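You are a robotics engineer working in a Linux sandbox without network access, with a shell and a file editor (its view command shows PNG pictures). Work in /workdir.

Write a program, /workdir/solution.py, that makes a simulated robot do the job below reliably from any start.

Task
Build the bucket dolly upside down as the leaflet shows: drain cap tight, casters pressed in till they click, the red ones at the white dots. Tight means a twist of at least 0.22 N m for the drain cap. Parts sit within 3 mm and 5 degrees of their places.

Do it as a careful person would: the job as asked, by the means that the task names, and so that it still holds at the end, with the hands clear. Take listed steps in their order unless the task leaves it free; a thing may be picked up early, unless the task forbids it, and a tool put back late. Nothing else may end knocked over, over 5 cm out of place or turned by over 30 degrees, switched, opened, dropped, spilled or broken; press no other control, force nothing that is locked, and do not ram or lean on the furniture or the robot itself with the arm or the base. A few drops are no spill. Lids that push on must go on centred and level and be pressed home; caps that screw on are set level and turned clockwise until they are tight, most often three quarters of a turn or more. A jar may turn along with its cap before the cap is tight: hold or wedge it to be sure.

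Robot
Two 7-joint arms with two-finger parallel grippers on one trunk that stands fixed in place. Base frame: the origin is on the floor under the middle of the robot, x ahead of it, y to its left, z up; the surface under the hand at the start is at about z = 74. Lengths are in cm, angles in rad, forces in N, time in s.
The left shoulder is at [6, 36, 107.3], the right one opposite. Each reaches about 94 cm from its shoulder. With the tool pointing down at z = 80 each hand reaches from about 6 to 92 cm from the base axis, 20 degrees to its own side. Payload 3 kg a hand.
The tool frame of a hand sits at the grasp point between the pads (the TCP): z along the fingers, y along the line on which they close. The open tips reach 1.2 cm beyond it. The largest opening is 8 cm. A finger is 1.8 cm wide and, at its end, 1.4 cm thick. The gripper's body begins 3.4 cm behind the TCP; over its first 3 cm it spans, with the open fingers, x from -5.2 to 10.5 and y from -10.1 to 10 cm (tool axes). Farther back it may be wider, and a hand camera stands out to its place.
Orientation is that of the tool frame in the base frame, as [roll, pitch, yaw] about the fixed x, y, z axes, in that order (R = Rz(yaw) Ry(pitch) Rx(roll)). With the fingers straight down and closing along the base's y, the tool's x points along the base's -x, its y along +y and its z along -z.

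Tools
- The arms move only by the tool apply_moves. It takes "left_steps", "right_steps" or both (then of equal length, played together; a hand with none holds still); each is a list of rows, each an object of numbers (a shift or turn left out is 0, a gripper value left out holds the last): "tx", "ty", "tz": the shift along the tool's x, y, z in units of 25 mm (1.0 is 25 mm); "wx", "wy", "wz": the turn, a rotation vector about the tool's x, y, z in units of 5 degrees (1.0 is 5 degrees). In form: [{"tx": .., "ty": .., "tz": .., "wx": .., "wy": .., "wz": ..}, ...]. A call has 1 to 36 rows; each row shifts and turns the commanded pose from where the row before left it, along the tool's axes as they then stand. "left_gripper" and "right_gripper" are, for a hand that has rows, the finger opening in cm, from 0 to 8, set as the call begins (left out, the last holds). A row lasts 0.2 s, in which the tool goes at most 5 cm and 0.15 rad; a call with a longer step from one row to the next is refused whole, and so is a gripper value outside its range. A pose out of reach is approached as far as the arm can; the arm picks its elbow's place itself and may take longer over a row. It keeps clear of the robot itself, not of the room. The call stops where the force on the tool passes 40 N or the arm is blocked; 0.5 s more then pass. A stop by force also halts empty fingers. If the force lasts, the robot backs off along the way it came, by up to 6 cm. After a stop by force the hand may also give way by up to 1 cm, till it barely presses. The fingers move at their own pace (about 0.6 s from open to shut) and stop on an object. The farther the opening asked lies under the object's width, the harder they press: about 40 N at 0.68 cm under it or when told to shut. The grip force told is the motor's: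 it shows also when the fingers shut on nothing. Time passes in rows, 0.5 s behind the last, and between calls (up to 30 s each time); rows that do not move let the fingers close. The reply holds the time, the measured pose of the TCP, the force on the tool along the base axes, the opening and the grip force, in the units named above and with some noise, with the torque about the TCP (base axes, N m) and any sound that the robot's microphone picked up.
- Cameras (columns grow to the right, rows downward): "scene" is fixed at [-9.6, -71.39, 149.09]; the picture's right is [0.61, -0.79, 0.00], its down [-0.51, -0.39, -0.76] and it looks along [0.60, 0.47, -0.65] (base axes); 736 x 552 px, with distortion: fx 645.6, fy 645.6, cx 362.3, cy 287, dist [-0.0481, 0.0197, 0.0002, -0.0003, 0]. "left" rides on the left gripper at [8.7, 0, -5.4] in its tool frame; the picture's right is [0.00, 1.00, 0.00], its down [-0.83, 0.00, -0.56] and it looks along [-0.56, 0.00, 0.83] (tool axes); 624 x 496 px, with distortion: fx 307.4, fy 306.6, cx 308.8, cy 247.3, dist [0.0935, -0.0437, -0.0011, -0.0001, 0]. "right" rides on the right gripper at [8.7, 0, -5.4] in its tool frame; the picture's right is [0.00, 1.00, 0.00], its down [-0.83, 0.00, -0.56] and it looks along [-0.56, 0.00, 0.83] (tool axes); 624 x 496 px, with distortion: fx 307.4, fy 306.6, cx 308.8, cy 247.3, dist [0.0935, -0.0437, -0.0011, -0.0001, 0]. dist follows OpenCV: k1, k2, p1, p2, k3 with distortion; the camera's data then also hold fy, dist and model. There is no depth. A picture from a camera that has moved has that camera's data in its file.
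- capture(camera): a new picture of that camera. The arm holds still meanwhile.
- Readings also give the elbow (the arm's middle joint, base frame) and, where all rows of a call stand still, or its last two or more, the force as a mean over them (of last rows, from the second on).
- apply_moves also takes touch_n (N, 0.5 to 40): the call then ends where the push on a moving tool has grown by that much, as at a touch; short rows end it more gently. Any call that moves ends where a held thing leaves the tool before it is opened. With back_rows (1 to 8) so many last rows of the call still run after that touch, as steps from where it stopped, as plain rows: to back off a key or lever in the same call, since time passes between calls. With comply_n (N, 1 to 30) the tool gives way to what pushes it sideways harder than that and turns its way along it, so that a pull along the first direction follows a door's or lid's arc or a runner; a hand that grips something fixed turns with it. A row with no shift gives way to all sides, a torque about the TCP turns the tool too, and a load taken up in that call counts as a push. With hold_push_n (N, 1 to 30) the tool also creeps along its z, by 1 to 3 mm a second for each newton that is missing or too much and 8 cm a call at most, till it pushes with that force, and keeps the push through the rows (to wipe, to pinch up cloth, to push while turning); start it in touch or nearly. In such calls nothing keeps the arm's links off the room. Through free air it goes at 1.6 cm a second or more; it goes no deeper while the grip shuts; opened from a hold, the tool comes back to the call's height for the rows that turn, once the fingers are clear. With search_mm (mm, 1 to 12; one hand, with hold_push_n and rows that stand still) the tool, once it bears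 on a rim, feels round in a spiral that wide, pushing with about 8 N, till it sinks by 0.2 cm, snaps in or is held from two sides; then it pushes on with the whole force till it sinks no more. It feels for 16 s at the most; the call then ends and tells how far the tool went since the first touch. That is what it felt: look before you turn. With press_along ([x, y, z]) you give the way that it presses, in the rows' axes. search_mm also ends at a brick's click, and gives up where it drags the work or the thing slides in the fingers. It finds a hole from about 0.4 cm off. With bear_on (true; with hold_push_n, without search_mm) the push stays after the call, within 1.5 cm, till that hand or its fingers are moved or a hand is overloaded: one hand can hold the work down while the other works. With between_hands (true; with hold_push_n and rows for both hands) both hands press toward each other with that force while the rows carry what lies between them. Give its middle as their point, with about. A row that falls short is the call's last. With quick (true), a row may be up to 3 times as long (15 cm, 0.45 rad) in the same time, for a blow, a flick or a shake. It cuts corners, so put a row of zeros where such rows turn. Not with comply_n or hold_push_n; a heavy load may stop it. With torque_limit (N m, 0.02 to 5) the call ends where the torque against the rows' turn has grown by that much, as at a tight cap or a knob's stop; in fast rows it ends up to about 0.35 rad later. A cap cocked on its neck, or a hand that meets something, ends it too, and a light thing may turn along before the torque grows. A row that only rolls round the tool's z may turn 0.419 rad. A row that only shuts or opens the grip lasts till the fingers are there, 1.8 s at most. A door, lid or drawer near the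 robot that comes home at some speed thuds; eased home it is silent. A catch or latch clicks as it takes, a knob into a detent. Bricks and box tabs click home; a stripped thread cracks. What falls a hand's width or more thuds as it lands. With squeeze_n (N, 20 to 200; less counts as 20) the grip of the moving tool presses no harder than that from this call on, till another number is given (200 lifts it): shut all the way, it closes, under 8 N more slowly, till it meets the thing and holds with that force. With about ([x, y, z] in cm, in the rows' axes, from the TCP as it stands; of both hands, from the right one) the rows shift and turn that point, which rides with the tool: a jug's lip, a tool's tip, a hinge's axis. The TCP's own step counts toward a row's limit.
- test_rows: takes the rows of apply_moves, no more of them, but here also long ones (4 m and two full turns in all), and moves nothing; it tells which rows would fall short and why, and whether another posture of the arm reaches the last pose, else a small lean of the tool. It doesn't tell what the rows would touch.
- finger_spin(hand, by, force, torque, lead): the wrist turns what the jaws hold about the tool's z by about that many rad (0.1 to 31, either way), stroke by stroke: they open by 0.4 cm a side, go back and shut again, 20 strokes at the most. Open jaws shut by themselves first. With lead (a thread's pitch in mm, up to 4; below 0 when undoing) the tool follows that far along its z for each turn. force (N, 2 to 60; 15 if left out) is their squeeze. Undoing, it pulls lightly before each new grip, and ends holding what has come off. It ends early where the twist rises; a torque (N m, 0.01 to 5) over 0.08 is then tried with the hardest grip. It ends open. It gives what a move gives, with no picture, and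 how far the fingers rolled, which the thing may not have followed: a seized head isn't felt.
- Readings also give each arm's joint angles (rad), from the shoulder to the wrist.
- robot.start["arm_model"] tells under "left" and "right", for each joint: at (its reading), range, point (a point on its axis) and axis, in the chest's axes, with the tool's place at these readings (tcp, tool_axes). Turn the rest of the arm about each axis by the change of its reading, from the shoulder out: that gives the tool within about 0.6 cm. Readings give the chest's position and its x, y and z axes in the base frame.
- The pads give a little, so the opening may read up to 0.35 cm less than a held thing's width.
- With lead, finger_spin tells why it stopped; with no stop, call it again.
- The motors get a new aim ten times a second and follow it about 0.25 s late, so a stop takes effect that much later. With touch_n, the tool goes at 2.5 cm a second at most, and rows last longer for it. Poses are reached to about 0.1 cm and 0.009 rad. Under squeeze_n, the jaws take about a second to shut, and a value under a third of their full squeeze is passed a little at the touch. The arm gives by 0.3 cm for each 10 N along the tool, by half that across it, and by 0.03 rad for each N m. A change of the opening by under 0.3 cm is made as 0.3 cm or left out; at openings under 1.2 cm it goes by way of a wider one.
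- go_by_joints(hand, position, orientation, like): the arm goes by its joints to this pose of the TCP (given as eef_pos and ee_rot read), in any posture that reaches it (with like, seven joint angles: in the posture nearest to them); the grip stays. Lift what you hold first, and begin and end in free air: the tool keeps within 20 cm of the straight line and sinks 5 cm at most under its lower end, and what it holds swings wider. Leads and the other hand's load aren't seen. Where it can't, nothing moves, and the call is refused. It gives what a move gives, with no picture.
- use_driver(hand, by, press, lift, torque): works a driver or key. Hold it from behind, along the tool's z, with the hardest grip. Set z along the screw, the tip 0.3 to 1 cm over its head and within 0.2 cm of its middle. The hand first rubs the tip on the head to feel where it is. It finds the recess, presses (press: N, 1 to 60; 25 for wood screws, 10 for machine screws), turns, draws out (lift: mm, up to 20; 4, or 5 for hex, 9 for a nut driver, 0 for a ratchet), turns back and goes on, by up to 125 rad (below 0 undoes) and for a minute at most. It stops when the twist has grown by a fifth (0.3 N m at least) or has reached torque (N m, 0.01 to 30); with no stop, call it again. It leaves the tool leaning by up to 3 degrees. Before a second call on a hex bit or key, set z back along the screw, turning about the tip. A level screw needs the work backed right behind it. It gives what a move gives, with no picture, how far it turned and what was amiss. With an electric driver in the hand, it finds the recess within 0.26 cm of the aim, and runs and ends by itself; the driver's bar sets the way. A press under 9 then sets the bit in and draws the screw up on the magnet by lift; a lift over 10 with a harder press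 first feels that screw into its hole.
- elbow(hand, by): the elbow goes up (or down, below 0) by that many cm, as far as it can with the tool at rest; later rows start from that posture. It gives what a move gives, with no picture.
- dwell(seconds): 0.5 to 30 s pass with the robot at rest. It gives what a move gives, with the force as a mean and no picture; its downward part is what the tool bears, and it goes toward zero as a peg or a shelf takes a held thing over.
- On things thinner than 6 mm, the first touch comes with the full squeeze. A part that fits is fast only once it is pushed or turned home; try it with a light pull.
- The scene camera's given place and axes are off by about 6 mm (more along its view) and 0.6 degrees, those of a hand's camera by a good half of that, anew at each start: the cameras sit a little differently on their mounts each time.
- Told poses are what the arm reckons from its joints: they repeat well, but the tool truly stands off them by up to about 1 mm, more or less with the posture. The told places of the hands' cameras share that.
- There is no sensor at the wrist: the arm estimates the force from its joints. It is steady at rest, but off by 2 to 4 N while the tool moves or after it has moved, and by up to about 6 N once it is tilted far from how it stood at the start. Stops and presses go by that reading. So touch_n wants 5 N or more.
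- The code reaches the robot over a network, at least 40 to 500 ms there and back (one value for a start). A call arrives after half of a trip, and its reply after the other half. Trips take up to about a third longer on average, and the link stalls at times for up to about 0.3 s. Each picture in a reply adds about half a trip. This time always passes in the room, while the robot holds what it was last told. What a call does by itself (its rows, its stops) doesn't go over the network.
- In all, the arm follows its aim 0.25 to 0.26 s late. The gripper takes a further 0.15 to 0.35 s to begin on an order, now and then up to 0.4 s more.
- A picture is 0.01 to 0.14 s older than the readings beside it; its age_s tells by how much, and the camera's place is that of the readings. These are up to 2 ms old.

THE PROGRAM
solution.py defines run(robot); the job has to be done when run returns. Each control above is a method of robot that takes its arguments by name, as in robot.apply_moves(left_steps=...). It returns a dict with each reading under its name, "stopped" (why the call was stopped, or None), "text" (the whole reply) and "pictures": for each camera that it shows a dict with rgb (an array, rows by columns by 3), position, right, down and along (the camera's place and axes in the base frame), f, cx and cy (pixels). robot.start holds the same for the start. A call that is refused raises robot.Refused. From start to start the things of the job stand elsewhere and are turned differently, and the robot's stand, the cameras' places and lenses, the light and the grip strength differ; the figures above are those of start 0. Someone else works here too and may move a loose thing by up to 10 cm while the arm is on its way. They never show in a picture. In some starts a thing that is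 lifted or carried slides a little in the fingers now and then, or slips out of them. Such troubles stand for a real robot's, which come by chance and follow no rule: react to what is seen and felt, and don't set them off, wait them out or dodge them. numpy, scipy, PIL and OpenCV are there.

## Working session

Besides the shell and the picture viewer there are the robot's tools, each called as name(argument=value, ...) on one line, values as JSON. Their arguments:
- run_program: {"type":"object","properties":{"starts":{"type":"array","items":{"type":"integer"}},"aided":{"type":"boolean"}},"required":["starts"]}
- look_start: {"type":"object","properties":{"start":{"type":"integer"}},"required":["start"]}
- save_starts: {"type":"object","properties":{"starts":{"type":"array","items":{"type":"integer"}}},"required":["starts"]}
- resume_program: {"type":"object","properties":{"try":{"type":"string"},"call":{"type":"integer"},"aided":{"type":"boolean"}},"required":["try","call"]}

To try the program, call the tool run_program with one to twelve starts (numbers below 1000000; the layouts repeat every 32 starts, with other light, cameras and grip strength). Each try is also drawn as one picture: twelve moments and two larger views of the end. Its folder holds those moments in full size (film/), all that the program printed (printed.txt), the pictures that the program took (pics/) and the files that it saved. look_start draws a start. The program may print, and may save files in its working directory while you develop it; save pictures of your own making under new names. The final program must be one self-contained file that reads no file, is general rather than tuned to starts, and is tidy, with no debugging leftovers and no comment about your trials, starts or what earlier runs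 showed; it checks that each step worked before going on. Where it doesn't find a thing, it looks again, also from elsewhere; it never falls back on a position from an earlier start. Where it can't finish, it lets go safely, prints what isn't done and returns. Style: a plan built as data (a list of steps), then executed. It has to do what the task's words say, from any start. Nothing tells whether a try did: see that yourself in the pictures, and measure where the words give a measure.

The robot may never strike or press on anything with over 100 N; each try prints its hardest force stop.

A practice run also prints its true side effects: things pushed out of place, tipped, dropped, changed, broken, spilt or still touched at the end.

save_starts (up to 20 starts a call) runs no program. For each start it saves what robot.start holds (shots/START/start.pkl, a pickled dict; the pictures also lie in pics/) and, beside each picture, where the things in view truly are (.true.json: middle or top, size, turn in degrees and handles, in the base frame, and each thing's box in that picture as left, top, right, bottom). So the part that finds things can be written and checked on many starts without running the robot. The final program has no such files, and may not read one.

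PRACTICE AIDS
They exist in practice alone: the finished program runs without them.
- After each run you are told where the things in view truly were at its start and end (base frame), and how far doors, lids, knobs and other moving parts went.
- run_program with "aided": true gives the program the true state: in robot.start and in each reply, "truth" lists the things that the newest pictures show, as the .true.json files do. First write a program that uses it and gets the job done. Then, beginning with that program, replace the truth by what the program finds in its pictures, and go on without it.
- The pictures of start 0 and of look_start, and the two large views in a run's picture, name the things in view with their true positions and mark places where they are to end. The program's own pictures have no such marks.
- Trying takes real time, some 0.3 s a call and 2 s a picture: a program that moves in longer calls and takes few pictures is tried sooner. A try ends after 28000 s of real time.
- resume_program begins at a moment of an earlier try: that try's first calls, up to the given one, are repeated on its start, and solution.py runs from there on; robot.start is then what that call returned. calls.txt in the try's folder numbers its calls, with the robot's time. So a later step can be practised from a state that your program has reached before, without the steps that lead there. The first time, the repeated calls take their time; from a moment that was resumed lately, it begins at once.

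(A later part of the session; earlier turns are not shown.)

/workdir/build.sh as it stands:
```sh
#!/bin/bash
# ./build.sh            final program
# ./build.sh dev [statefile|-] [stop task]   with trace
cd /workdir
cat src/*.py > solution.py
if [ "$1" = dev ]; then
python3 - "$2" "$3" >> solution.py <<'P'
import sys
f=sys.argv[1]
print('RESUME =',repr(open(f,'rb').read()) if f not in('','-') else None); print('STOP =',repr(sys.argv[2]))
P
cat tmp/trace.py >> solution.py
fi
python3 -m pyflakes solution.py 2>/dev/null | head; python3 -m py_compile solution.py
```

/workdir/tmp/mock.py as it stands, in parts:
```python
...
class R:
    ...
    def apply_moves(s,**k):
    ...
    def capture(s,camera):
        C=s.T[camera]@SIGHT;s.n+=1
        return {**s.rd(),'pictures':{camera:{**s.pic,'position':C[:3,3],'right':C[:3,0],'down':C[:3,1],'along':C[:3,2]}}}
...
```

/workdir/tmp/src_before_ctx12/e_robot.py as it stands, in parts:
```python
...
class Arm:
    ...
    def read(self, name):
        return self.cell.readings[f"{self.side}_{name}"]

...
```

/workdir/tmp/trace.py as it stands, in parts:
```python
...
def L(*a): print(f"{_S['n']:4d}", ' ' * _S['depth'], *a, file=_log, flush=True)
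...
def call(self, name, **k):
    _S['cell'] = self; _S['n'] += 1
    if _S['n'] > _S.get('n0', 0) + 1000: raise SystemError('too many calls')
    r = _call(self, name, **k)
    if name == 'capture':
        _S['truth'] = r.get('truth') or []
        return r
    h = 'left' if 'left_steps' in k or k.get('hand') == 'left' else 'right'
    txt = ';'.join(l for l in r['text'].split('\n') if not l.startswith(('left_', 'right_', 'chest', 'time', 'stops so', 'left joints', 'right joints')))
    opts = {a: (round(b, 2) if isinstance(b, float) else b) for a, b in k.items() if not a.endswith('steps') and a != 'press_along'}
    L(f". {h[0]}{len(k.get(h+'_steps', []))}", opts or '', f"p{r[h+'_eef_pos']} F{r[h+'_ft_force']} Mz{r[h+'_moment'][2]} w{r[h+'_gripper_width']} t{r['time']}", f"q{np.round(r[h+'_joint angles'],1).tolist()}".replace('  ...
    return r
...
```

```bash
cd /workdir && awk '$1>=170 && $1<=192' runs/039_start58/log.txt | cut -c1-260; ls runs/039_start58/film; sed -n 175,190p runs/039_start58/calls.txt | cut -c1-200; grep -h "heard" runs/039_start58/log.txt | grep -o "^ *[0-9]*\|heard.*" | paste - - 
```

```text
 170   . r1  p[68.23, 4.59, 80.51] F[0.0, 1.0, -0.4] Mz0.15 w5.52 t482.8   
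 171   . r1 {'squeeze_n': 200, 'right_gripper': 0.0} p[68.26, 4.55, 80.53] F[0.1, 0.3, 0.3] Mz0.15 w4.2 t484.8   
 172    . r36 {'hold_push_n': 20, 'torque_limit': 0.35} p[68.39, 4.62, 80.33] F[-4.7, -2.5, 19.8] Mz0.1 w4.2 t493.0 q[0.5,0.9,0.1,1.3,-0.2,0.8,-0.1]  
 172   run_down = False
 173    . r17 {'hold_push_n': 20, 'torque_limit': 0.35} p[68.41, 4.66, 80.18] F[-4.2, -0.8, 20.1] Mz0.11 w4.2 t498.2 q[0.7,1.0,-0.1,1.3,0.1,0.9,1.2]  
 173   run_down = False
 174   . r3  p[68.41, 4.66, 80.18] F[2.1, 3.6, 6.2] Mz0.1 w4.2 t499.8 q[0.7,1.0,-0.1,1.3,0.1,0.9,1.2]  
 175   . r1  p[68.28, 4.6, 80.21] F[2.3, 2.4, 3.5] Mz0.15 w4.2 t501.1   
 176   . r1 {'squeeze_n': 200, 'right_gripper': 5.48} p[68.29, 4.58, 80.07] F[-0.2, 1.0, 0.9] Mz0.14 w5.49 t502.6   
 177   . r12  p[68.27, 4.55, 80.12] F[-0.8, 1.4, 1.2] Mz0.11 w5.49 t505.9 q[0.2,1.0,0.5,1.3,-0.6,0.9,-2.2]  
 178   . r1  p[68.3, 4.64, 80.11] F[0.8, 1.4, 0.9] Mz0.08 w5.49 t507.2   
 179   . r1 {'squeeze_n': 200, 'right_gripper': 0.0} p[68.31, 4.62, 80.12] F[1.5, 1.8, 0.6] Mz0.1 w4.14 t509.4   
 180    . r36 {'hold_push_n': 20, 'torque_limit': 0.35} p[68.47, 4.77, 79.92] F[-4.8, -2.2, 21.2] Mz0.13 w4.14 t518.1 q[0.6,1.0,-0.0,1.3,0.0,0.9,0.7]  
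 180   run_down = False
 181   . r3  p[68.42, 4.75, 79.92] F[2.4, 2.2, 6.6] Mz0.09 w4.14 t519.6 q[0.6,1.0,-0.0,1.3,0.0,0.8,0.7]  
 182   . r1  p[68.35, 4.74, 79.91] F[2.3, 1.7, 5.2] Mz0.1 w4.14 t520.7   
 183   . r1  p[68.32, 4.53, 79.95] F[-0.2, 0.4, 1.6] Mz-0.01 w4.14 t522.7   
 184   . r1 {'squeeze_n': 200, 'right_gripper': 5.48} p[68.29, 4.65, 80.04] F[0.2, 0.5, 0.7] Mz0.11 w5.46 t525.0   
 185   . r12  p[68.34, 4.63, 80.06] F[-1.4, 1.9, 1.4] Mz0.11 w5.46 t528.4 q[0.2,1.1,0.6,1.3,-0.6,1.0,-2.7]  
 186   . r1 {'squeeze_n': 200, 'right_gripper': 0.0} p[68.34, 4.63, 80.06] F[-1.6, 1.9, 1.4] Mz0.12 w4.2 t530.5   
 187    . r36 {'hold_push_n': 20, 'torque_limit': 0.35} p[68.43, 4.76, 79.98] F[-1.3, -0.4, 2.4] Mz-0.04 w4.2 t534.7 q[0.3,1.0,0.4,1.3,-0.4,0.9,-1.5] stopped in row 17 (right hand): the torque grew by the amount asked 
 187   run_down = True
 188    . r4  p[68.55, 4.78, 79.98] F[-3.2, -4.3, 17.9] Mz0.11 w4.2 t536.5 q[0.3,1.0,0.4,1.3,-0.4,0.9,-1.5]  
 189    . r1  p[68.59, 4.81, 79.97] F[-3.8, -3.9, 21.8] Mz0.05 w4.2 t537.6   
 190    . r2  p[68.65, 4.84, 79.96] F[-2.2, -4.3, 21.5] Mz0.59 w4.2 t539.0   
 191    . r2  p[68.67, 4.86, 79.95] F[-3.8, -4.4, 20.1] Mz0.13 w4.2 t540.3   
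 191   tighten = True
 192   . r3  p[68.6, 4.81, 79.94] F[2.0, 2.1, 5.9] Mz-0.01 w4.2 t541.9 q[0.3,1.0,0.4,1.3,-0.4,0.9,-1.5]  
00_0s.png
01_42s.png
02_82s.png
03_164s.png
04_284s.png
05_393s.png
06_549s.png
07_760s.png
08_989s.png
09_1224s.png
10_1429s.png
11_1587s.png
175 501.1 s apply_moves
176 502.6 s apply_moves
177 505.9 s apply_moves
178 507.2 s apply_moves
179 509.4 s apply_moves
180 518.1 s apply_moves
181 519.6 s apply_moves
182 520.7 s apply_moves
183 522.7 s apply_moves
184 525.0 s apply_moves
185 528.4 s apply_moves
186 530.5 s apply_moves
187 534.7 s apply_moves
188 536.5 s apply_moves
189 537.6 s apply_moves
190 539.0 s apply_moves
 444	heard: snap heard: snap
 506	heard: snap heard: snap
 529	heard: snap heard: snap
 582	heard: snap heard: snap
 637	heard: snap heard: snap
```

```bash
cd /workdir && cat src/e_robot.py; cat src/g_cell.py
```

```text
# ------------------------------------------------------------------ the arms

class Mishap(Exception):
    """Something did not go as planned."""


class Impasse(Mishap):
    """A mishap that another try would not mend."""


class Arm:
    """One arm with its gripper and camera."""

    def __init__(self, cell, side):
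        self.cell, self.side = cell, side
        self.sign = 1 if side == "left" else -1
        self.shoulder = np.array([6, 36 * self.sign, 107.3])
        self.correction, self.offset = pose(), pose()  # how the camera and the fingers stand off their told places
        self.neutral = None
        self.failures = []  # tool poses at which something went wrong, with the cost of trying them again
        self.load = None  # the thing in the hand
        self.taken = self.inside = None  # its pose in the tool's frame, as it was taken and as it is now

    def read(self, name):
        return self.cell.readings[f"{self.side}_{name}"]

    @property
    def told(self):
        return pose(self.read("eef_pos"), Rotation.from_euler("xyz", self.read("ee_rot")).as_matrix())

    @property
    def tool(self):
        return self.told @ self.offset

    @property
    def wound(self):
        """Whether the upper arm has drifted round, toward the ends of its joints."""
        _, pitch, twist = self.read("joint angles")[:3]
        return abs(twist) > 1.5 and abs(pitch) > 0.45

    @property
    def opening(self):
        return float(self.read("gripper_width"))

    @property
    def force(self):
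        return np.array(self.read("ft_force"), float)

    @property
    def torque(self):
        """What holds against a clockwise turn about the vertical."""
        return float(self.read("moment")[2])

    @property
    def held(self):
        """The pose of the load."""
        return self.tool @ self.inside

    def posture(self, T):
        """With the elbow up: the shoulder's distance from the wrist, the wrist's bend, the tool's roll
        and the room to the other arm's column."""
        along, reach = T[..., :3, 2], T[..., :3, 3] - self.shoulder
        forearm = unit(reach * (1, 1, 0))
        for _ in range(4):
            out = unit(forearm - np.sum(forearm * along, -1, keepdims=True) * along)
            wrist = reach - 20.7 * along - 8.8 * out
            stretch = np.linalg.norm(wrist, axis=-1)
            corner = np.arccos(np.clip((stretch ** 2 + 39.27 ** 2 - 32.66 ** 2) / (2 * stretch * 39.27), -1, 1))
            slope = (np.arcsin(wrist[..., 2] / stretch) - corner - 0.211)[..., None]
            forearm = unit(wrist * (1, 1, 0)) * np.cos(slope) + np.sin(slope) * Z
        bend = np.arccos(np.sum(forearm * along, -1)) * np.sign(np.sum(out * unit(reach * (1, 1, 0)), -1) + 2 * out[..., 2] + 0.5)
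        roll = self.sign * np.arctan2(-np.sum(out * T[..., :3, 1], -1), -np.sum(out * T[..., :3, 0], -1))
        column = self.shoulder * (0, -2, 0)
        room = np.min([np.linalg.norm((point - column)[..., :2], axis=-1) for point in (wrist, reach - 20.7 * along)], 0)
        return stretch, bend, np.where(roll > 2.356, roll - 2 * np.pi, roll), room

    def strain(self, tools):
        """A cost for each tool pose that grows toward the ends of the arm's reach."""
        stretch, bend, roll, room = self.posture(tools)
        slack = np.min([(72.1 - stretch) / 3.4, (stretch - 23.5) / 4, (bend - 0.25) / 0.3, (2.9 - bend) / 0.3,
                        (roll + 3.5) / 0.4, (1.93 - roll) / 0.4, (room - 25) / 5], 0)
        costs = 3 * (1 - slack).clip(0) ** 3 + 30 * (stretch - 71.6).clip(0) + 0.002 * stretch + 0.01 * np.abs(roll)
        return np.where(slack > 0, costs, np.inf)

    def charges(self, tools):
        """A cost for each tool pose that is over or near one at which something went wrong."""
        costs = np.zeros(len(tools))
        for failed, charge in self.failures:
            costs[(np.linalg.norm((tools - failed)[:, :3, 3] * (1, 1, 0.4), axis=1) < 2.5)
                  & (np.linalg.norm((tools - failed)[:, :3, :3], axis=(1, 2)) < 0.5)] += charge
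        return costs

    def sweep(self, start, goal, step=4.5):
        """Poses on a straight way from one to another, rolling the way round that the wrist allows."""
        leans = [turn_vector(aligning(-Z, T[:3, 2])) for T in (start, goal)]
        yaws = [turn_vector(turn(-lean) @ T[:3, :3] @ DOWN)[2] for lean, T in zip(leans, (start, goal))]
        rolled = self.sign * (self.posture(goal)[2] - self.posture(start)[2])
        spin = yaws[1] - yaws[0]
        spin -= 2 * np.pi * np.round((spin - rolled) / (2 * np.pi))
        shift = goal[:3, 3] - start[:3, 3]
        count = int(max(1, np.ceil(np.linalg.norm(shift) / step), np.ceil((abs(spin) + np.linalg.norm(leans[1] - leans[0])) / 0.135)))
        return [pose(start[:3, 3] + f * shift, turn(leans[0] + f * (leans[1] - leans[0])) @ turn((yaws[0] + f * spin) * Z) @ DOWN)
                for f in np.arange(1, count + 1) / count]

    def rows(self, path, step):
        """The rows that lead in straight lines through the poses of a path."""
        rows, here = [], self.told
        for goal in np.array(path) @ inverse(self.offset):
            shift, spin = goal[:3, 3] - here[:3, 3], turn_vector(here[:3, :3].T @ goal[:3, :3])
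            count = int(max(1, np.ceil(np.linalg.norm(shift) / step), np.ceil(np.linalg.norm(spin) / min(0.14, 0.1 * step))))
            for i in range(count):
                local = (here[:3, :3] @ turn(spin * i / count)).T @ shift / count
                values = np.r_[local / 2.5, np.degrees(spin / count) / 5]
                rows.append(dict(zip(("tx", "ty", "tz", "wx", "wy", "wz"), map(float, values))))
            here = goal
        return rows

    def play(self, rows, opening=None, **options):
        """Plays rows; tells why they were stopped, if they were."""
        if opening is not None:
            options[f"{self.side}_gripper"] = float(np.clip(opening, 0, 8))
        for i in range(0, len(rows), 36):
            stopped = self.cell.call("apply_moves", **{f"{self.side}_steps": rows[i:i + 36]}, **options)["stopped"]
            if stopped and self.load and "left the tool" in stopped:
                raise Mishap(f"a {self.load.kind.name} slipped out of the fingers")
            if stopped:
                return stopped
        return None

    def move(self, *path, step=4.5, **options):
        return self.play(self.rows(path, step), **options)

    def miss(self, goal):
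        return float(np.linalg.norm(self.tool[:3, 3] - goal[:3, 3]))

    def settle(self, goal, within=0.06):
        """Creeps up on a pose close by."""
        for _ in range(4):
            off = (goal - self.tool)[:3, 3]
            if np.linalg.norm(off * (1, 1, 0.4)) < within:
                break
            self.move(shifted(goal, -0.35 * off), step=1.0)

    def grip(self, opening, squeeze=200):
        self.play([{}], opening, squeeze_n=squeeze)

    def look(self):
        picture = self.cell.call("capture", camera=self.side)["pictures"][self.side]
        view = View(picture, self.side, self.tool, self.opening, self.correction, self.cell.table, self.neutral)
        self.neutral = view.neutral
        return view


# ------------------------------------------------------------------ the work place

STOCK = {K_BUMPER: 5, K_GASKET: 1, K_CAP: 1, K_RED: 2, K_SLEEVE: 5, K_STRAINER: 1, K_GREY: 3}  # the plainest first
SIGHT = pose(CAMERA, turn(-CAMERA_LEAN * Y) @ turn(np.pi / 2 * Z))  # the camera in the tool's frame
STATIONS = {"left": ((42, 45), (66, 42), (66, 12), (42, 15)), "right": ((42, -20), (66, -20), (66, -52), (42, -52))}
SURVEY_HEIGHT = 37
PARKED, RESTING, ALOFT = np.array([[56, 60, 110], [42, 54, 110], [55, 32, 114]])  # for the left hand
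PLAIN_JOINTS = [0, 0.25, 0, 1.75, 0, 1.15, 0]
FAR = 12  # a way across that is longer than this is gone well over the table
ELBOW_ROOM = 52  # the table reaches well beyond this to each side of the base
CONFIRMED = 0.36  # the least rating of a thing seen from close by


def despun(kind, T, before):
    """A pose of a round thing, turned about its axis to lie nearest to an earlier one."""
    return pose(T[:3, 3], aligning(before[:3, 2], T[:3, 2]) @ before[:3, :3]) if kind in ROUND else T


def displacement(kind, a, b):
    return float(np.linalg.norm(apply(a, kind.model.points) - apply(b, kind.model.points), axis=1).max())


def plumbed(tool):
    """A tool pose without its lean, if that is so much that the camera would see little of the table."""
    return tool if tool[2, 2] < -0.92 else pose(tool[:3, 3], aligning(tool[:3, 2], -Z) @ tool[:3, :3])


def surroundings(point, reach):
    return [(max(low, middle - reach), min(high, middle + reach)) for middle, (low, high) in zip(point, AREA)]


class Cell:
    """The robot, what it knows of the table, and how it gets about and looks."""

    def __init__(self, robot):
        self.robot, self.readings, self.table = robot, robot.start, TABLE
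        self.arms = [Arm(self, "left"), Arm(self, "right")]
        self.things, self.base = [], None
        self.lost = []  # things as they were last seen
        self.used_rests = []  # poses in which things were set down on the way in this step
        self.surveys = self.clicks = 0
        self.span = None  # the spans of x and y that are known to be table

    def call(self, name, **arguments):
        try:
            self.readings = {**self.readings, **getattr(self.robot, name)(**arguments)}
        except self.robot.Refused as refusal:
            raise Mishap(f"{name} was refused: {refusal}")
        self.clicks += any(sound in self.readings["text"].partition("heard")[2] for sound in ("snap", "click"))
        return self.readings

    @property
    def loose(self):
        return [thing for thing in self.things if thing.kind in STOCK and not thing.home]

    def others(self, thing):
        return [other for other in self.things if other is not thing]

    def missing(self, kind):
        there = self.things + [arm.load for arm in self.arms if arm.load]
        return STOCK.get(kind, 1) - sum(thing.kind is kind for thing in there)

    def note_span(self):
        front = min(thing.points[:, 0].min() for thing in self.things if thing.kind in FLOORS)
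        across = np.r_[[thing.middle[1] for thing in self.things], self.base.middle[1] + np.array([-ELBOW_ROOM, ELBOW_ROOM])]
        self.span = (max(front + 1.5, 42), 85), (across.min(), across.max())

    def exposure(self, point):
        """A cost for setting a thing down near the table's front or its sides."""
        (front, _), (right, left) = self.span
        return 0.25 * max(0, 9 - min(point[0] - front, point[1] - right, left - point[1]))

    def free_spots(self, relief, away, apart):
        """Well spread places on the bare table, the handiest on each side."""
        spots = lattice(self.span, 2.5, self.table).reshape(-1, 3)
        disc = np.vstack([around(24) * radius for radius in (0, 1.5, 3, 4)])
        bare = relief.lifts(np.array([pose(spot) for spot in spots]), disc)[:, 3] < 0.01
        kept = []
        for spot in sorted(spots[bare & (np.linalg.norm(spots - away, axis=1) > apart)], key=lambda s: abs(s[1]) + 0.3 * s[0] + 4 * self.exposure(s)):
            if sum(other[1] * spot[1] > 0 for other in kept) < 5 and all(np.linalg.norm(spot - other) > 9 for other in kept):
                kept.append(spot)
        return kept

    # -------------------------------------------------------------- getting about

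    def clearance(self, arm, tools, opening, floor=0.0):
        """How far these tool poses have to rise for the hand and its load to be well clear, and over a floor."""
        relief = Relief(self.things, self.table)
        parts = [BODY, LINKS, TIPS] + ([apply(arm.inside, arm.load.kind.model.points)] if arm.load else [])
        lifts = np.max([relief.lifts(tools, points, opening)[:, 3] for points in parts], 0) + 1.2
        lowest = (tools[:, 2, :3] @ np.vstack([points[:, :3] for points in parts]).T).min(1) + tools[:, 2, 3]
        return np.maximum(lifts, self.table + floor - lowest)

    def overpass(self, arm, goal, opening, floor):
        """The way to a pose, lifted over all that is under it; a load is kept low, so that it could not fall far."""
        way = np.array([arm.tool] + arm.sweep(arm.tool, goal, 2.0))
        along = np.linalg.norm((way - way[0])[:, :2, 3], axis=1)
        slopes = (np.abs(along[:, None] - along) - 4).clip(0) if arm.load else np.zeros((len(way), 1))
        needs = (way[:, 2, 3] + self.clearance(arm, way, opening, floor) - slopes).max(1)
        levels = np.minimum(np.maximum.accumulate(needs), np.maximum.accumulate(needs[::-1])[::-1])
        return raised(way, (levels - way[:, 2, 3]).clip(0))

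    def travel(self, arm, goal, opening=None):
        """Goes up, across and down to a pose, no higher than is needed; the other arm makes way."""
        for other in self.arms:
            if other is not arm:
                self.park(other)
        self.go(arm, goal, opening)

    def park(self, arm, place=PARKED):
        goal = pose(place * (1, arm.sign, 1), DOWN)
        if arm.miss(goal) > 3:
            self.go(arm, goal)

    def unwind(self, arm):
        """Brings an arm back into its plain posture, high over its own side of the table."""
        aloft = ALOFT * (1, arm.sign, 1)
        arm.move(raised(arm.tool, max(0, self.table + 18 - arm.tool[2, 3])))
        inward = (aloft - arm.tool[:3, 3]) * (1, 1, 0)
        arm.move(shifted(arm.tool, unit(inward) * min(20, np.linalg.norm(inward)) + (aloft[2] - arm.tool[2, 3]) * Z))
        self.call("go_by_joints", hand=arm.side, position=aloft.tolist(), orientation=[np.pi, 0, np.pi], like=PLAIN_JOINTS)

    def go(self, arm, goal, opening=None):
        for attempt in range(3):
            if attempt == 2 or arm.wound and (attempt or np.linalg.norm((goal - arm.tool)[:2, 3]) > FAR):
                self.unwind(arm)
            far = np.linalg.norm((goal - arm.tool)[:2, 3]) > FAR
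            first, *way, last = self.overpass(arm, goal, max(arm.opening, opening or 0), far * (5.0 if arm.load else 7.0))
            rise, descent = [first, first] if arm.miss(first) else [], [last, goal] if last[2, 3] > goal[2, 3] else []
            stopped = arm.move(*rise, *(way if arm.load else way[1::2]), last, *descent, goal, opening=opening)
            if stopped:
                raise Mishap(f"the {arm.side} hand was stopped on its way: {stopped}")
            there = arm.miss(goal) < 0.8 and np.linalg.norm(arm.tool[:3, :3] - goal[:3, :3]) < 0.08
            if there and not (far and arm.wound and attempt == 0):
                return
        arm.failures.append((goal, np.inf))
        raise Mishap(f"the {arm.side} hand does not reach {goal[:3, 3].round()}")

    # -------------------------------------------------------------- looking

    def outlooks(self, arm, tools, points, subject, opening):
        """Tool poses raised clear of everything, and how well the camera would show the points from each."""
        tools = raised(tools, self.clearance(arm, tools, opening).clip(0))
        cameras = tools @ SIGHT
        eyes = np.repeat(cameras[:, None, :3, 3], len(points), 1)
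        p = (points - eyes) @ cameras[:, :3, :3]
        shown = (np.abs(p[..., 0]) < 0.9 * p[..., 2]) & (np.abs(p[..., 1]) < 0.7 * p[..., 2])
        in_hand = [(finger_model(opening, 0.3), pose())] + ([(arm.load.kind.model, arm.inside)] if arm.load else [])
        for model, T in in_hand:
            shown &= ~model.hides(apply(inverse(T) @ SIGHT, p.reshape(-1, 3)), apply(inverse(T), CAMERA)).reshape(shown.shape)
        for model, T in screens(self.others(subject), points.mean(0)):
            flat = apply(inverse(T), np.tile(points, (len(tools), 1)))
            shown &= ~model.hides(flat, apply(inverse(T), eyes.reshape(-1, 3))).reshape(shown.shape)
        sights = eyes[:, 0] - points.mean(0)
        merits = (shown.mean(1) + 0.05) ** 2 * unit(sights)[:, 2].clip(0, 0.8) * 16 / np.linalg.norm(sights, axis=1).clip(16)
        merits *= unit(p.mean(1))[:, 2].clip(0, 0.95)
        return tools, merits / (1 + arm.strain(tools) + arm.charges(tools))

    def peer(self, arm, tool, points, subject=None, opening=None, count=1):
        """Views of some points from close over a tool pose, with the hand turned as it is there."""
        fingers = arm.opening if opening is None else opening
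        offsets = np.array([side + height * Z for side in np.vstack([0 * Z, 4 * around(8), 8 * around(8)]) for height in (6, 10)])
        tools, merits = self.outlooks(arm, np.array([shifted(tool, offset) for offset in offsets]), points, subject, fingers)
        merits, views = merits * (1 - 0.012 * np.linalg.norm(offsets[:, :2], axis=1)), []
        for _ in range(count):
            chosen = tools[merits.argmax()]
            self.travel(arm, chosen, opening)
            views.append(arm.look())
            merits = merits * (0.1 + np.linalg.norm((tools - chosen)[:, :3, 3] @ tool[:3, :2] * (0.3, 1), axis=1).clip(0, 10))
        return views

    def circle(self, point, distance, count, subject=None, arms=None, size=2.0):
        """Views of a place from several sides, with the arm that has the best of them."""
        turns = np.concatenate([spins(12) @ turn(lean * Y) @ DOWN for lean in (0.25, 0, -0.3)])
        tools = np.array([pose(point - R @ apply(SIGHT, distance * Z), R) for R in turns])
        points, choices = point + np.vstack([0 * Z, size * around(8)]), []
        for arm in arms or [arm for arm in self.arms if arm.load] or self.arms:
            raised_tools, merits = self.outlooks(arm, tools, points, subject, arm.opening if arm.load else 8)
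            picks, worth = [], 0
            for _ in range(count):
                picks.append(raised_tools[merits.argmax()])
                worth += merits.max()
                merits = merits * np.linalg.norm(turns[:, :2, 1] - picks[-1][:2, 1], axis=1).clip(0, 1.5)
            choices.append((worth * (1.15 if arm.miss(pose(point)) < 35 else 1), arm, picks))
        _, arm, picks = max(choices, key=lambda choice: choice[0])
        picks.sort(key=lambda T: arm.posture(T)[2])
        if abs(arm.posture(picks[0])[2] - arm.posture(arm.tool)[2]) > abs(arm.posture(picks[-1])[2] - arm.posture(arm.tool)[2]):
            picks.reverse()
        return self.views_from(arm, picks)

    def views_from(self, arm, tools):
        """A view from each tool pose, or from as near to it as the arm reaches."""
        views = []
        for tool in tools:
            tries = np.array([shifted(tool, back * unit((arm.shoulder - tool[:3, 3]) * (1, 1, 0))) for back in range(0, 16, 3)])
            for reached in tries[arm.strain(tries) < 2.5][:1]:
                self.travel(arm, reached, None if arm.load else 8)
                views.append(arm.look())
        return views

    def survey(self):
        """Views of the whole table, from other places each time."""
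        shift, yaw = (((0, 0), 0), ((4, 7), 0.6), ((4, -7), -0.6))[self.surveys % 3]
        self.surveys += 1
        R = turn(yaw * Z) @ turn(0.25 * Y) @ DOWN
        return [view for arm in self.arms for view in self.views_from(arm, [
            pose(np.r_[np.add(station, shift), self.table + SURVEY_HEIGHT] - R @ CAMERA, R) for station in STATIONS[arm.side]])]

    # -------------------------------------------------------------- keeping track of things

    def find_floor(self, kind, views):
        """The base or a rack, wherever it is; None if these views do not show it."""
        known = [thing for thing in self.things if thing.kind is not kind and not thing.berth]
        others, found = [thing.solid for thing in known], []
        for spot in colour_spots(kind, views, [self.table + kind.anchor[2]], [t for t in known if t.kind in FLOORS], 1 + 2 * (kind is not K_BASE)):
            T = search(kind, spot, views, [self.table], kind.usual, others).T
            if kind is K_BASE:
                poses = [min((T @ pose(R=R) for R in spins(5)), key=lambda T: greenness(apply(T, DOTS), views))]
            else:
                poses = [T @ pose(shift * X, R) for shift in (-5, 0, 5) for R in spins(2)]
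            poses = [fit(kind.model, raised(T, self.table - T[2, 3]), views, SEATED, (5, 3, 2), others) for T in poses]
            found += [rated(kind, T, views, others, 4 * (kind is K_BASE)) for T in poses]
        return max((thing for thing in found if thing.rating > DOUBTFUL), key=lambda thing: thing.rating, default=None)

    def find_leaflet(self, views):
        """The leaflet behind the base; as its panels repeat, the best fit is also tried shifted by whole panels."""
        area = ((self.base.T[0, 3] + 22, self.base.T[0, 3] + 46), (-30, 30))
        views = [view for view in views if abs(view.eye[1]) < 50]
        poses = shape_spots(K_LEAFLET, views, K_LEAFLET.usual, lambda p: np.full(len(p), self.table), 5, area, 1.3)
        for _ in range(3):
            fits = [rated(K_LEAFLET, fit(LEAFLET, T, views, SEATED, (8, 5, 3, 2)), views) for T in poses]
            found = max(fits, key=lambda thing: thing.rating, default=Thing(K_LEAFLET, pose(), 0))
            poses = [found.T @ pose(shift * Y) for shift in (0, 0.9, -0.9, 10.2, -10.2, 20.4, -20.4)]
        return found if found.rating > DOUBTFUL else None

    def refit(self, floor, views):
        """Follows the base or a rack, which may have been pushed along, with all that is set into it."""
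        others = [thing.solid for thing in self.things if thing is not floor and thing.kind is not K_LEAFLET]
        others = [(model, T) for model, T in others if np.linalg.norm((T - floor.T)[:2, 3]) < 28]
        others += [(arm.load.kind.model, arm.held) for arm in self.arms if arm.load]
        T = raised(floor.T, self.table - floor.T[2, 3])
        found = rated(floor.kind, fit(floor.kind.model, T, views, SEATED, (10, 6, 4, 3, 2, 1.5), others), views, others)
        if found.rating < SURE:
            found = refine(floor.kind, T, views, (0.8, 0.8, 0.01, 1e-4, 1e-4, 0.1), others)
        if found.rating < CONFIRMED:
            found = self.find_floor(floor.kind, self.circle(floor.middle, 36, 4, floor, size=12))
        if not found:
            raise Mishap(f"the {floor.kind.name} is not to be seen")
        floor.T = found.T
        for thing in self.things:
            if thing.berth:
                thing.T = thing.berth.T

    def locate(self, thing, views):
        """Follows a loose thing in close views; tells whether it is still about where it was."""
        kind, others = thing.kind, screens(self.others(thing), thing.middle)
        level = thing.berth and kind not in RINGS or kind not in CASTERS and thing.T[2, 2] > 0.99
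        spread = (0.4, 0.4, 0.1, 1e-4, 1e-4, 0.2) if level else (0.35, 0.35, 0.25, 0.08, 0.08, 0.12)
        found = refine(kind, thing.T, views, spread, others)
        if not thing.berth:
            found = rested(found, views, self.others(thing), self.table)
        if found.rating < CONFIRMED:
            self.lose(thing)
            return False
        thing.T, thing.rating = despun(kind, found.T, thing.T), found.rating
        if thing.berth:
            thing.berth = Berth(inverse(self.base.T) @ thing.T, self.base)
        return True

    def lose(self, thing):
        self.things = self.others(thing)
        self.lost.append(thing)

    def examine(self, thing):
        """A doubtful find as it turns out from close by, or None."""
        kind = thing.kind
        self.things.append(thing)
        try:
            views = self.circle(thing.middle, 20, 3, thing)
        finally:
            self.things.remove(thing)
        if not views:
            return None
        spot = apply(thing.T, kind.anchor)
        fits = [rested(refine(kind, thing.T, views, NEARBY, screens(self.things, spot)), views, self.things, self.table),
                *fits_at(kind, spot, views, self.things, self.table, kind.upset),
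                *([] if kind in CASTERS else fits_at(kind, spot, views, self.things, self.table, kind.usual)),
                *(fit_in_hole(kind, hole, views, self.things) for hole in holes(kind, self.things)
                  if np.linalg.norm(hole[:2, 3] - spot[:2]) < 3)]
        found = max(fits, key=lambda found: found.rating)
        return found if found.rating > CONFIRMED and not any(found.clashes(other) for other in self.things) else None

    def take_stock(self, kind, views, upset, area=AREA):
        """Adds the things of a kind that these views show and that are still missing."""
        if self.missing(kind):
            for thing in find_all(kind, views, self.things, self.table, self.missing(kind) + 2, upset, area):
                if self.missing(kind) and not any(thing.clashes(other) for other in self.things):
                    thing = thing if thing.rating > SURE and kind not in CASTERS and not upset else self.examine(thing)
                    self.things += [thing] if thing else []

    def seek(self):
        """Looks for missing things: around where they were last seen, then all over the table."""
        while self.lost:
            thing = self.lost.pop()
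            if self.missing(thing.kind):
                place = thing.middle * (1, 1, 0) + self.table * Z
                self.take_stock(thing.kind, self.circle(place, 32, 3, size=8), True, surroundings(place, 17))
        for _ in range(2):
            if any(self.missing(kind) for kind in STOCK):
                views = self.survey()
                for kind in STOCK:
                    self.take_stock(kind, views, False)
                    self.take_stock(kind, views, True)


def greenness(points, views):
    return np.mean(np.concatenate([sample(view.stuff("green"), view.pixels(points[view.shows(points)])) for view in views] + [[1]]))
```

```bash
cd /workdir && cp solution.py tmp/solution_dev_039.py && cat > solution.py <<'E'
def run(robot):
    def show(tag):
        r = robot.capture(camera="right")
        print(tag, [(t['name'][-6:], t['centre'], t['tilt'], t['yaw']) for t in r.get('truth', []) if 'drain' in t['name']])
    print([(t['name'][-6:], t['centre'], t['tilt'], t['yaw']) for t in robot.start.get('truth', []) if 'drain' in t['name']])
    show('start')
    for i in range(8):
        r = robot.apply_moves(right_steps=[{"wz": 1.0}] * 2, hold_push_n=20, torque_limit=0.35)
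        print(r['right_eef_pos'], r['right_ft_force'], r['right_moment'], r['stopped'])
        show(i)
        if r['stopped']: break
E
```

```text
(no output)
```

resume_program(try="039_start58", call=179, aided=true)

```text
start 58: the program ran to its end; ended at 526 s after 17 calls; force stops 0; side effects: dolly cap is still touched; picture: runs/040_start58/film.png
truly, at the start (base frame, cm): rubber bumper middle [64.6, -27.1, 74.8], turned 178.0 degrees; caster sleeve middle [51.9, -48.0, 75.5], turned -46.0 degrees; rubber bumper middle [55.2, -32.8, 74.8], turned -83.0 degrees; caster sleeve middle [88.1, -18.4, 75.5], turned 24.0 degrees; rubber bumper middle [81.6, -39.0, 74.8], turned -36.0 degrees; caster sleeve middle [91.2, -23.6, 75.5], turned -98.0 degrees; rubber bumper middle [66.3, -34.8, 74.8], turned -91.0 degrees; caster sleeve middle [88.7, -9.6, 75.5], turned -99.0 degrees; rubber bumper middle [80.8, -26.6, 74.8], turned 125.0 degrees; caster sleeve middle [62.9, -46.6, 75.5], turned 179.0 degrees; drain strainer middle [73.6, -28.8, 75.2], turned 12.0 degrees; drain gasket middle [68.9, -43.3, 74.4], turned 134.0 degrees; plain caster middle [56.0, 51.0, 75.5], turned -139.0 degrees; plain caster middle [68.2, 50.6, 75.5], turned 34.0 degrees; braked caster middle [64.0, 29.9, 78.8], turned -90.0 degrees; braked caster middle [88.1, 20.1, 75.5], turned -180.0 degrees
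truly, at the end (base frame, cm): rubber bumper middle [64.6, -27.1, 74.8], turned 178.0 degrees; caster sleeve middle [51.9, -48.0, 75.5], turned -46.0 degrees; rubber bumper middle [55.2, -32.8, 74.8], turned -83.0 degrees; caster sleeve middle [88.1, -18.4, 75.5], turned 24.0 degrees; rubber bumper middle [81.6, -39.0, 74.8], turned -36.0 degrees; caster sleeve middle [91.2, -23.6, 75.5], turned -98.0 degrees; rubber bumper middle [66.3, -34.8, 74.8], turned -91.0 degrees; caster sleeve middle [88.7, -9.6, 75.5], turned -99.0 degrees; rubber bumper middle [80.8, -26.6, 74.8], turned 125.0 degrees; caster sleeve middle [62.9, -46.6, 75.5], turned 179.0 degrees; drain strainer middle [68.5, 4.7, 79.2], turned 33.0 degrees; plain caster middle [56.0, 51.0, 75.5], turned -139.0 degrees; plain caster middle [68.2, 50.6, 75.5], turned 34.0 degrees; braked caster middle [64.0, 29.9, 78.8], turned -90.0 degrees; braked caster middle [88.1, 20.1, 75.5], turned -180.0 degrees; plain caster middle [74.0, 30.2, 78.8], turned -90.0 degrees
[('rainer', [68.3, 4.6, 79.2], 0, 33.0), ('gasket', [68.8, 4.3, 74.4], 0, -164.0)]
start [('rainer', [68.3, 4.6, 79.2], 0, 33.0), ('gasket', [68.8, 4.3, 74.4], 0, -164.0)]
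[68.43, 4.69, 80.11] [-5.8, -3.1, 17.8] [-0.37, -0.19, 0.18] None
0 [('rainer', [68.4, 4.7, 79.2], 0, 33.0), ('gasket', [68.8, 4.3, 74.4], 0, -164.0)]
[68.43, 4.69, 80.1] [-3.3, -1.8, 18.9] [-0.67, 0.2, 0.13] None
1 [('rainer', [68.4, 4.7, 79.2], 0, 33.0), ('gasket', [68.8, 4.3, 74.4], 0, -164.0)]
[68.43, 4.69, 80.09] [-4.4, -3.4, 20.7] [-0.6, 0.2, 0.07] None
2 [('rainer', [68.4, 4.7, 79.2], 0, 33.0), ('gasket', [68.8, 4.3, 74.4], 0, -164.0)]
[68.43, 4.68, 80.07] [-3.6, -2.3, 18.4] [-0.55, 0.18, 0.1] None
3 [('rainer', [68.4, 4.7, 79.2], 0, 33.0), ('gasket', [68.8, 4.3, 74.4], 0, -164.0)]
[68.42, 4.68, 80.06] [-2.1, -2.8, 16.6] [-0.51, 0.44, 0.08] None
4 [('rainer', [68.4, 4.7, 79.2], 0, 33.0), ('gasket', [68.8, 4.3, 74.4], 0, -164.0)]
[68.46, 4.71, 80.06] [-4.4, -4.1, 20.2] [-0.08, 0.38, 0.15] None
5 [('rainer', [68.4, 4.7, 79.2], 0, 33.0), ('gasket', [68.8, 4.3, 74.4], 0, -164.0)]
[68.46, 4.72, 80.04] [-3.1, -2.8, 19.5] [-0.38, 0.45, 0.08] None
6 [('rainer', [68.5, 4.7, 79.2], 0, 33.0), ('gasket', [68.8, 4.3, 74.4], 0, -164.0)]
[68.46, 4.72, 80.03] [-6.0, -6.4, 21.7] [0.0, 0.25, 0.07] None
7 [('rainer', [68.5, 4.7, 79.2], 0, 33.0), ('gasket', [68.8, 4.3, 74.4], 0, -164.0)]
```

```bash
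cd /workdir && python3 - <<'E'
p='tmp/trace.py'; s=open(p).read()
s=s.replace("""    if name == 'capture':
""","""    g = str([(t['centre'], t['tilt'], t['yaw']) for t in r.get('truth') or [] if 'gasket' in t['name']])
    if g != _S.get('g') and 'hold_push_n' in k or _S.get('watch') and g != _S.get('g'): L('GASKET', g); _S['g'] = g; _S['watch'] = 1
    if name == 'capture':
""",1)
open(p,'w').write(s)
E
./build.sh dev runs/039_start58/state0134.pkl "bumper"; grep -c . solution.py
```

```text
2037
```

resume_program(try="039_start58", call=134, aided=true)

```text
start 58: the program ran to its end; ended at 539 s after 61 calls; force stops 0; side effects: none; picture: runs/041_start58/film.png
truly, at the start (base frame, cm): rubber bumper middle [64.6, -27.1, 74.8], turned 178.0 degrees; caster sleeve middle [51.9, -48.0, 75.5], turned -46.0 degrees; rubber bumper middle [55.2, -32.8, 74.8], turned -83.0 degrees; caster sleeve middle [88.1, -18.4, 75.5], turned 24.0 degrees; rubber bumper middle [81.6, -39.0, 74.8], turned -36.0 degrees; caster sleeve middle [91.2, -23.6, 75.5], turned -98.0 degrees; rubber bumper middle [66.3, -34.8, 74.8], turned -91.0 degrees; caster sleeve middle [88.7, -9.6, 75.5], turned -99.0 degrees; rubber bumper middle [80.8, -26.6, 74.8], turned 125.0 degrees; caster sleeve middle [62.9, -46.6, 75.5], turned 179.0 degrees; drain strainer middle [73.6, -28.8, 75.2], turned 12.0 degrees; drain gasket middle [68.9, -43.3, 74.4], turned 134.0 degrees; plain caster middle [56.0, 51.0, 75.5], turned -139.0 degrees; plain caster middle [68.2, 50.6, 75.5], turned 34.0 degrees; braked caster middle [64.0, 29.9, 78.8], turned -90.0 degrees; braked caster middle [88.1, 20.1, 75.5], turned -180.0 degrees
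truly, at the end (base frame, cm): rubber bumper middle [64.6, -27.1, 74.8], turned 178.0 degrees; caster sleeve middle [51.9, -48.0, 75.5], turned -46.0 degrees; rubber bumper middle [55.2, -32.8, 74.8], turned -83.0 degrees; caster sleeve middle [88.1, -18.4, 75.5], turned 24.0 degrees; rubber bumper middle [81.6, -39.0, 74.8], turned -36.0 degrees; caster sleeve middle [91.2, -23.6, 75.5], turned -98.0 degrees; rubber bumper middle [66.3, -34.8, 74.8], turned -91.0 degrees; caster sleeve middle [88.7, -9.6, 75.5], turned -99.0 degrees; rubber bumper middle [80.8, -26.6, 74.8], turned 125.0 degrees; caster sleeve middle [62.9, -46.6, 75.5], turned 179.0 degrees; drain gasket middle [68.5, 4.8, 77.8], turned -151.0 degrees; plain caster middle [56.0, 51.0, 75.5], turned -139.0 degrees; plain caster middle [68.2, 50.6, 75.5], turned 34.0 degrees; braked caster middle [64.0, 29.9, 78.8], turned -90.0 degrees; braked caster middle [88.1, 20.1, 75.5], turned -180.0 degrees; plain caster middle [74.0, 30.2, 78.8], turned -90.0 degrees
  ~~~~~~^^^^^^^^^^^^^^^^^^
  File "solution.py", line 2458, in co
    if s.task.startswith(STOP): raise SystemError('stop')
                                ^^^^^^^^^^^^^^^^^^^^^^^^^
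SystemError: stop
```

```bash
cd /workdir && grep "GASKET\|hold_push\|FINAL" runs/041_start58/log.txt | cut -c1-200; awk '$1>=136 && $1<=150' runs/041_start58/log.txt | grep " \. " | cut -c1-150
```

```text
 152    GASKET [([68.2, 4.3, 77.8], 0, -152.0)]
 152    . r36 {'hold_push_n': 20, 'torque_limit': 0.35} p[68.14, 4.18, 81.25] F[-6.0, -4.0, 17.9] Mz0.12 w4.12 t435.6 q[0.4,0.9,0.2,1.3,-0.2,0.9,-0.1]  
 153    . r17 {'hold_push_n': 20, 'torque_limit': 0.35} p[68.15, 4.33, 81.12] F[-4.2, 2.2, 18.2] Mz0.14 w4.12 t440.4 q[0.6,0.9,-0.1,1.3,0.1,0.9,1.2]  
 155   GASKET [([68.2, 4.2, 77.8], 0, -152.0)]
 160   GASKET [([68.2, 4.3, 77.8], 0, -152.0)]
 161    GASKET [([68.4, 4.4, 77.8], 0, -152.0)]
 161    . r36 {'hold_push_n': 20, 'torque_limit': 0.35} p[68.39, 4.36, 80.83] F[-0.5, -1.0, 17.0] Mz0.2 w4.12 t461.7 q[0.6,0.9,0.0,1.3,-0.0,0.9,0.7]  
 162   GASKET [([68.4, 4.5, 77.8], 0, -152.0)]
 163   GASKET [([68.3, 4.4, 77.8], 0, -152.0)]
 164   GASKET [([68.2, 4.4, 77.8], 0, -152.0)]
 168    GASKET [([68.4, 4.6, 77.8], 0, -153.0)]
 168    . r36 {'hold_push_n': 20, 'torque_limit': 0.35} p[68.37, 4.52, 80.61] F[-2.0, 1.5, 16.6] Mz0.13 w4.12 t481.2 q[0.5,0.9,0.1,1.3,-0.1,0.9,0.2]  
 174   GASKET [([68.3, 4.7, 77.8], 0, -153.0)]
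 175    GASKET [([68.4, 4.7, 77.8], 0, -153.0)]
 175    . r36 {'hold_push_n': 20, 'torque_limit': 0.35} p[68.49, 4.71, 80.39] F[-4.7, -1.9, 19.0] Mz0.08 w4.2 t502.9 q[0.5,1.0,0.1,1.3,-0.2,0.9,-0.1]  
 176    . r17 {'hold_push_n': 20, 'torque_limit': 0.35} p[68.48, 4.62, 80.26] F[-2.1, -0.4, 20.1] Mz0.01 w4.2 t508.4 q[0.7,1.0,-0.1,1.3,0.1,0.9,1.2]  
 178   GASKET [([68.3, 4.7, 77.8], 0, -153.0)]
 179   GASKET [([68.3, 4.6, 77.8], 0, -152.0)]
 182   GASKET [([68.3, 4.7, 77.8], 0, -152.0)]
 183    GASKET [([68.4, 4.8, 77.8], 0, -150.0)]
 183    . r36 {'hold_push_n': 20, 'torque_limit': 0.35} p[68.49, 4.67, 80.12] F[0.2, -0.8, 3.4] Mz0.17 w4.14 t521.2 q[0.3,1.0,0.5,1.3,-0.5,0.9,-1.9] stopped in row 5 (right hand): the torque grew by t
 184    GASKET [([68.5, 4.8, 77.8], 0, -150.0)]
 185    GASKET [([68.5, 4.9, 77.8], 0, -150.0)]
 186    GASKET [([68.6, 5.0, 77.8], 0, -151.0)]
 187    GASKET [([68.7, 5.0, 77.8], 0, -151.0)]
 188   GASKET [([68.5, 4.8, 77.8], 0, -151.0)]
 190   GASKET [([68.4, 4.7, 77.8], 0, -151.0)]
 191   GASKET [([68.5, 4.8, 77.8], 0, -151.0)]
 195  FINAL bum74.8 sle75.5 bum74.8 sle75.5 bum74.8 sle75.5 bum74.8 sle75.5 bum74.8 sle75.5 str79.2 gas77.8 cas75.5/-139 cas75.5/34 cas78.8/-90 cas75.5/-180 baseyaw 1.1
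 137    . r4 {'right_gripper': 5.48} p[75.22, -32.74, 79.21] F[-0.3, -0.2, 0.7] Mz0.09 w5.43 t388.9 q[-0.0,0.8,0.1,1.6,-0.1,0.7,0.1]  
 138    . r1  p[75.25, -32.9, 79.2] F[0.0, 1.3, 1.2] Mz0.09 w5.43 t390.1   
 139    . r9 {'touch_n': 8} p[75.31, -32.73, 76.56] F[0.6, -0.2, 1.7] Mz0.13 w5.43 t392.8   
 140    . r1  p[75.27, -32.85, 76.57] F[0.2, 1.3, 1.3] Mz0.14 w5.43 t393.9   
 141    . r1 {'squeeze_n': 200, 'right_gripper': 0.0} p[75.25, -32.9, 76.52] F[-0.5, 1.3, 1.8] Mz0.11 w4.06 t396.1   
 142    . r8 {'touch_n': 20} p[75.2, -32.84, 79.62] F[-0.9, 0.0, 1.2] Mz0.07 w4.06 t398.6   
 143     . r25  p[67.99, 8.07, 86.8] F[-0.6, 0.2, 0.6] Mz-0.09 w4.06 t404.8 q[0.5,0.9,0.2,1.2,-0.2,1.1,0.2]  
 145    . r4  p[68.1, 3.98, 84.18] F[0.3, 0.4, 0.1] Mz0.1 w4.06 t409.9 q[0.4,0.9,0.2,1.3,-0.2,0.9,0.2]  
 146    . r1  p[68.06, 4.02, 84.17] F[-0.7, 0.1, 0.6] Mz0.08 w4.06 t411.0   
 147    . r24 {'touch_n': 7} p[68.03, 4.0, 81.45] F[-0.3, 3.3, 1.6] Mz0.18 w4.06 t416.3  stopped in row 22 (right hand): TOUCH 
 148   . r1 {'squeeze_n': 200, 'right_gripper': 5.48} p[68.02, 4.0, 81.45] F[-0.6, 3.0, 1.5] Mz0.17 w5.46 t417.9   
 149   . r12  p[68.01, 4.0, 81.43] F[0.1, 0.6, 1.0] Mz0.02 w5.46 t421.2 q[0.1,1.1,0.7,1.3,-0.8,1.0,-3.0]  
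 150   . r1  p[68.06, 4.09, 81.42] F[-1.3, -0.4, 1.4] Mz0.04 w5.46 t422.4   
```

```bash
cd /workdir && cat > solution.py <<'E'
def run(robot):
    print([(t['name'][-6:], t['centre'], t['tilt'], t['yaw']) for t in robot.start.get('truth', []) if 'drain' in t['name']])
    r = robot.capture(camera="right")
    print([(t['name'][-6:], t['centre'], t['tilt'], t['yaw']) for t in r.get('truth', []) if 'drain' in t['name']])
E
```

```text
(no output)
```

resume_program(try="039_start58", call=172, aided=true)

```text
start 58: the program ran to its end; ended at 494 s after 1 calls; force stops 0; side effects: dolly cap is still touched; picture: runs/042_start58/film.png
truly, at the start (base frame, cm): rubber bumper middle [64.6, -27.1, 74.8], turned 178.0 degrees; caster sleeve middle [51.9, -48.0, 75.5], turned -46.0 degrees; rubber bumper middle [55.2, -32.8, 74.8], turned -83.0 degrees; caster sleeve middle [88.1, -18.4, 75.5], turned 24.0 degrees; rubber bumper middle [81.6, -39.0, 74.8], turned -36.0 degrees; caster sleeve middle [91.2, -23.6, 75.5], turned -98.0 degrees; rubber bumper middle [66.3, -34.8, 74.8], turned -91.0 degrees; caster sleeve middle [88.7, -9.6, 75.5], turned -99.0 degrees; rubber bumper middle [80.8, -26.6, 74.8], turned 125.0 degrees; caster sleeve middle [62.9, -46.6, 75.5], turned 179.0 degrees; drain strainer middle [73.6, -28.8, 75.2], turned 12.0 degrees; drain gasket middle [68.9, -43.3, 74.4], turned 134.0 degrees; plain caster middle [56.0, 51.0, 75.5], turned -139.0 degrees; plain caster middle [68.2, 50.6, 75.5], turned 34.0 degrees; braked caster middle [64.0, 29.9, 78.8], turned -90.0 degrees; braked caster middle [88.1, 20.1, 75.5], turned -180.0 degrees
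truly, at the end (base frame, cm): rubber bumper middle [64.6, -27.1, 74.8], turned 178.0 degrees; caster sleeve middle [51.9, -48.0, 75.5], turned -46.0 degrees; rubber bumper middle [55.2, -32.8, 74.8], turned -83.0 degrees; caster sleeve middle [88.1, -18.4, 75.5], turned 24.0 degrees; rubber bumper middle [81.6, -39.0, 74.8], turned -36.0 degrees; caster sleeve middle [91.2, -23.6, 75.5], turned -98.0 degrees; rubber bumper middle [66.3, -34.8, 74.8], turned -91.0 degrees; caster sleeve middle [88.7, -9.6, 75.5], turned -99.0 degrees; rubber bumper middle [80.8, -26.6, 74.8], turned 125.0 degrees; caster sleeve middle [62.9, -46.6, 75.5], turned 179.0 degrees; plain caster middle [56.0, 51.0, 75.5], turned -139.0 degrees; plain caster middle [68.2, 50.6, 75.5], turned 34.0 degrees; braked caster middle [64.0, 29.9, 78.8], turned -90.0 degrees; braked caster middle [88.1, 20.1, 75.5], turned -180.0 degrees; plain caster middle [74.0, 30.2, 78.8], turned -90.0 degrees; drain cap middle [68.4, 4.6, 80.2], turned 18.0 degrees
[('rainer', [68.4, 4.6, 79.2], 0, 33.0), ('gasket', [68.8, 4.3, 74.4], 0, -164.0)]
[('rainer', [68.4, 4.6, 79.2], 0, 33.0), ('gasket', [68.8, 4.3, 74.4], 0, -164.0), ('in cap', [68.4, 4.6, 80.2], 0, 18.0)]
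```

resume_program(try="039_start58", call=149, aided=true)

```text
start 58: the program ran to its end; ended at 427 s after 1 calls; force stops 0; side effects: dolly cap is still touched; picture: runs/043_start58/film.png
truly, at the start (base frame, cm): rubber bumper middle [64.6, -27.1, 74.8], turned 178.0 degrees; caster sleeve middle [51.9, -48.0, 75.5], turned -46.0 degrees; rubber bumper middle [55.2, -32.8, 74.8], turned -83.0 degrees; caster sleeve middle [88.1, -18.4, 75.5], turned 24.0 degrees; rubber bumper middle [81.6, -39.0, 74.8], turned -36.0 degrees; caster sleeve middle [91.2, -23.6, 75.5], turned -98.0 degrees; rubber bumper middle [66.3, -34.8, 74.8], turned -91.0 degrees; caster sleeve middle [88.7, -9.6, 75.5], turned -99.0 degrees; rubber bumper middle [80.8, -26.6, 74.8], turned 125.0 degrees; caster sleeve middle [62.9, -46.6, 75.5], turned 179.0 degrees; drain strainer middle [73.6, -28.8, 75.2], turned 12.0 degrees; drain gasket middle [68.9, -43.3, 74.4], turned 134.0 degrees; plain caster middle [56.0, 51.0, 75.5], turned -139.0 degrees; plain caster middle [68.2, 50.6, 75.5], turned 34.0 degrees; braked caster middle [64.0, 29.9, 78.8], turned -90.0 degrees; braked caster middle [88.1, 20.1, 75.5], turned -180.0 degrees
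truly, at the end (base frame, cm): rubber bumper middle [64.6, -27.1, 74.8], turned 178.0 degrees; caster sleeve middle [51.9, -48.0, 75.5], turned -46.0 degrees; rubber bumper middle [55.2, -32.8, 74.8], turned -83.0 degrees; caster sleeve middle [88.1, -18.4, 75.5], turned 24.0 degrees; rubber bumper middle [81.6, -39.0, 74.8], turned -36.0 degrees; caster sleeve middle [91.2, -23.6, 75.5], turned -98.0 degrees; rubber bumper middle [66.3, -34.8, 74.8], turned -91.0 degrees; caster sleeve middle [88.7, -9.6, 75.5], turned -99.0 degrees; rubber bumper middle [80.8, -26.6, 74.8], turned 125.0 degrees; caster sleeve middle [62.9, -46.6, 75.5], turned 179.0 degrees; drain gasket middle [68.2, 4.3, 77.8], turned -152.0 degrees; plain caster middle [56.0, 51.0, 75.5], turned -139.0 degrees; plain caster middle [68.2, 50.6, 75.5], turned 34.0 degrees; braked caster middle [64.0, 29.9, 78.8], turned -90.0 degrees; braked caster middle [88.1, 20.1, 75.5], turned -180.0 degrees; plain caster middle [74.0, 30.2, 78.8], turned -90.0 degrees
[('rainer', [68.2, 4.1, 79.2], 0, 33.0), ('gasket', [68.2, 4.3, 77.8], 0, -152.0)]
[('rainer', [68.2, 4.1, 79.2], 0, 33.0), ('gasket', [68.2, 4.3, 77.8], 0, -152.0), ('in cap', [68.2, 4.2, 80.7], 0, -75.0)]
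```

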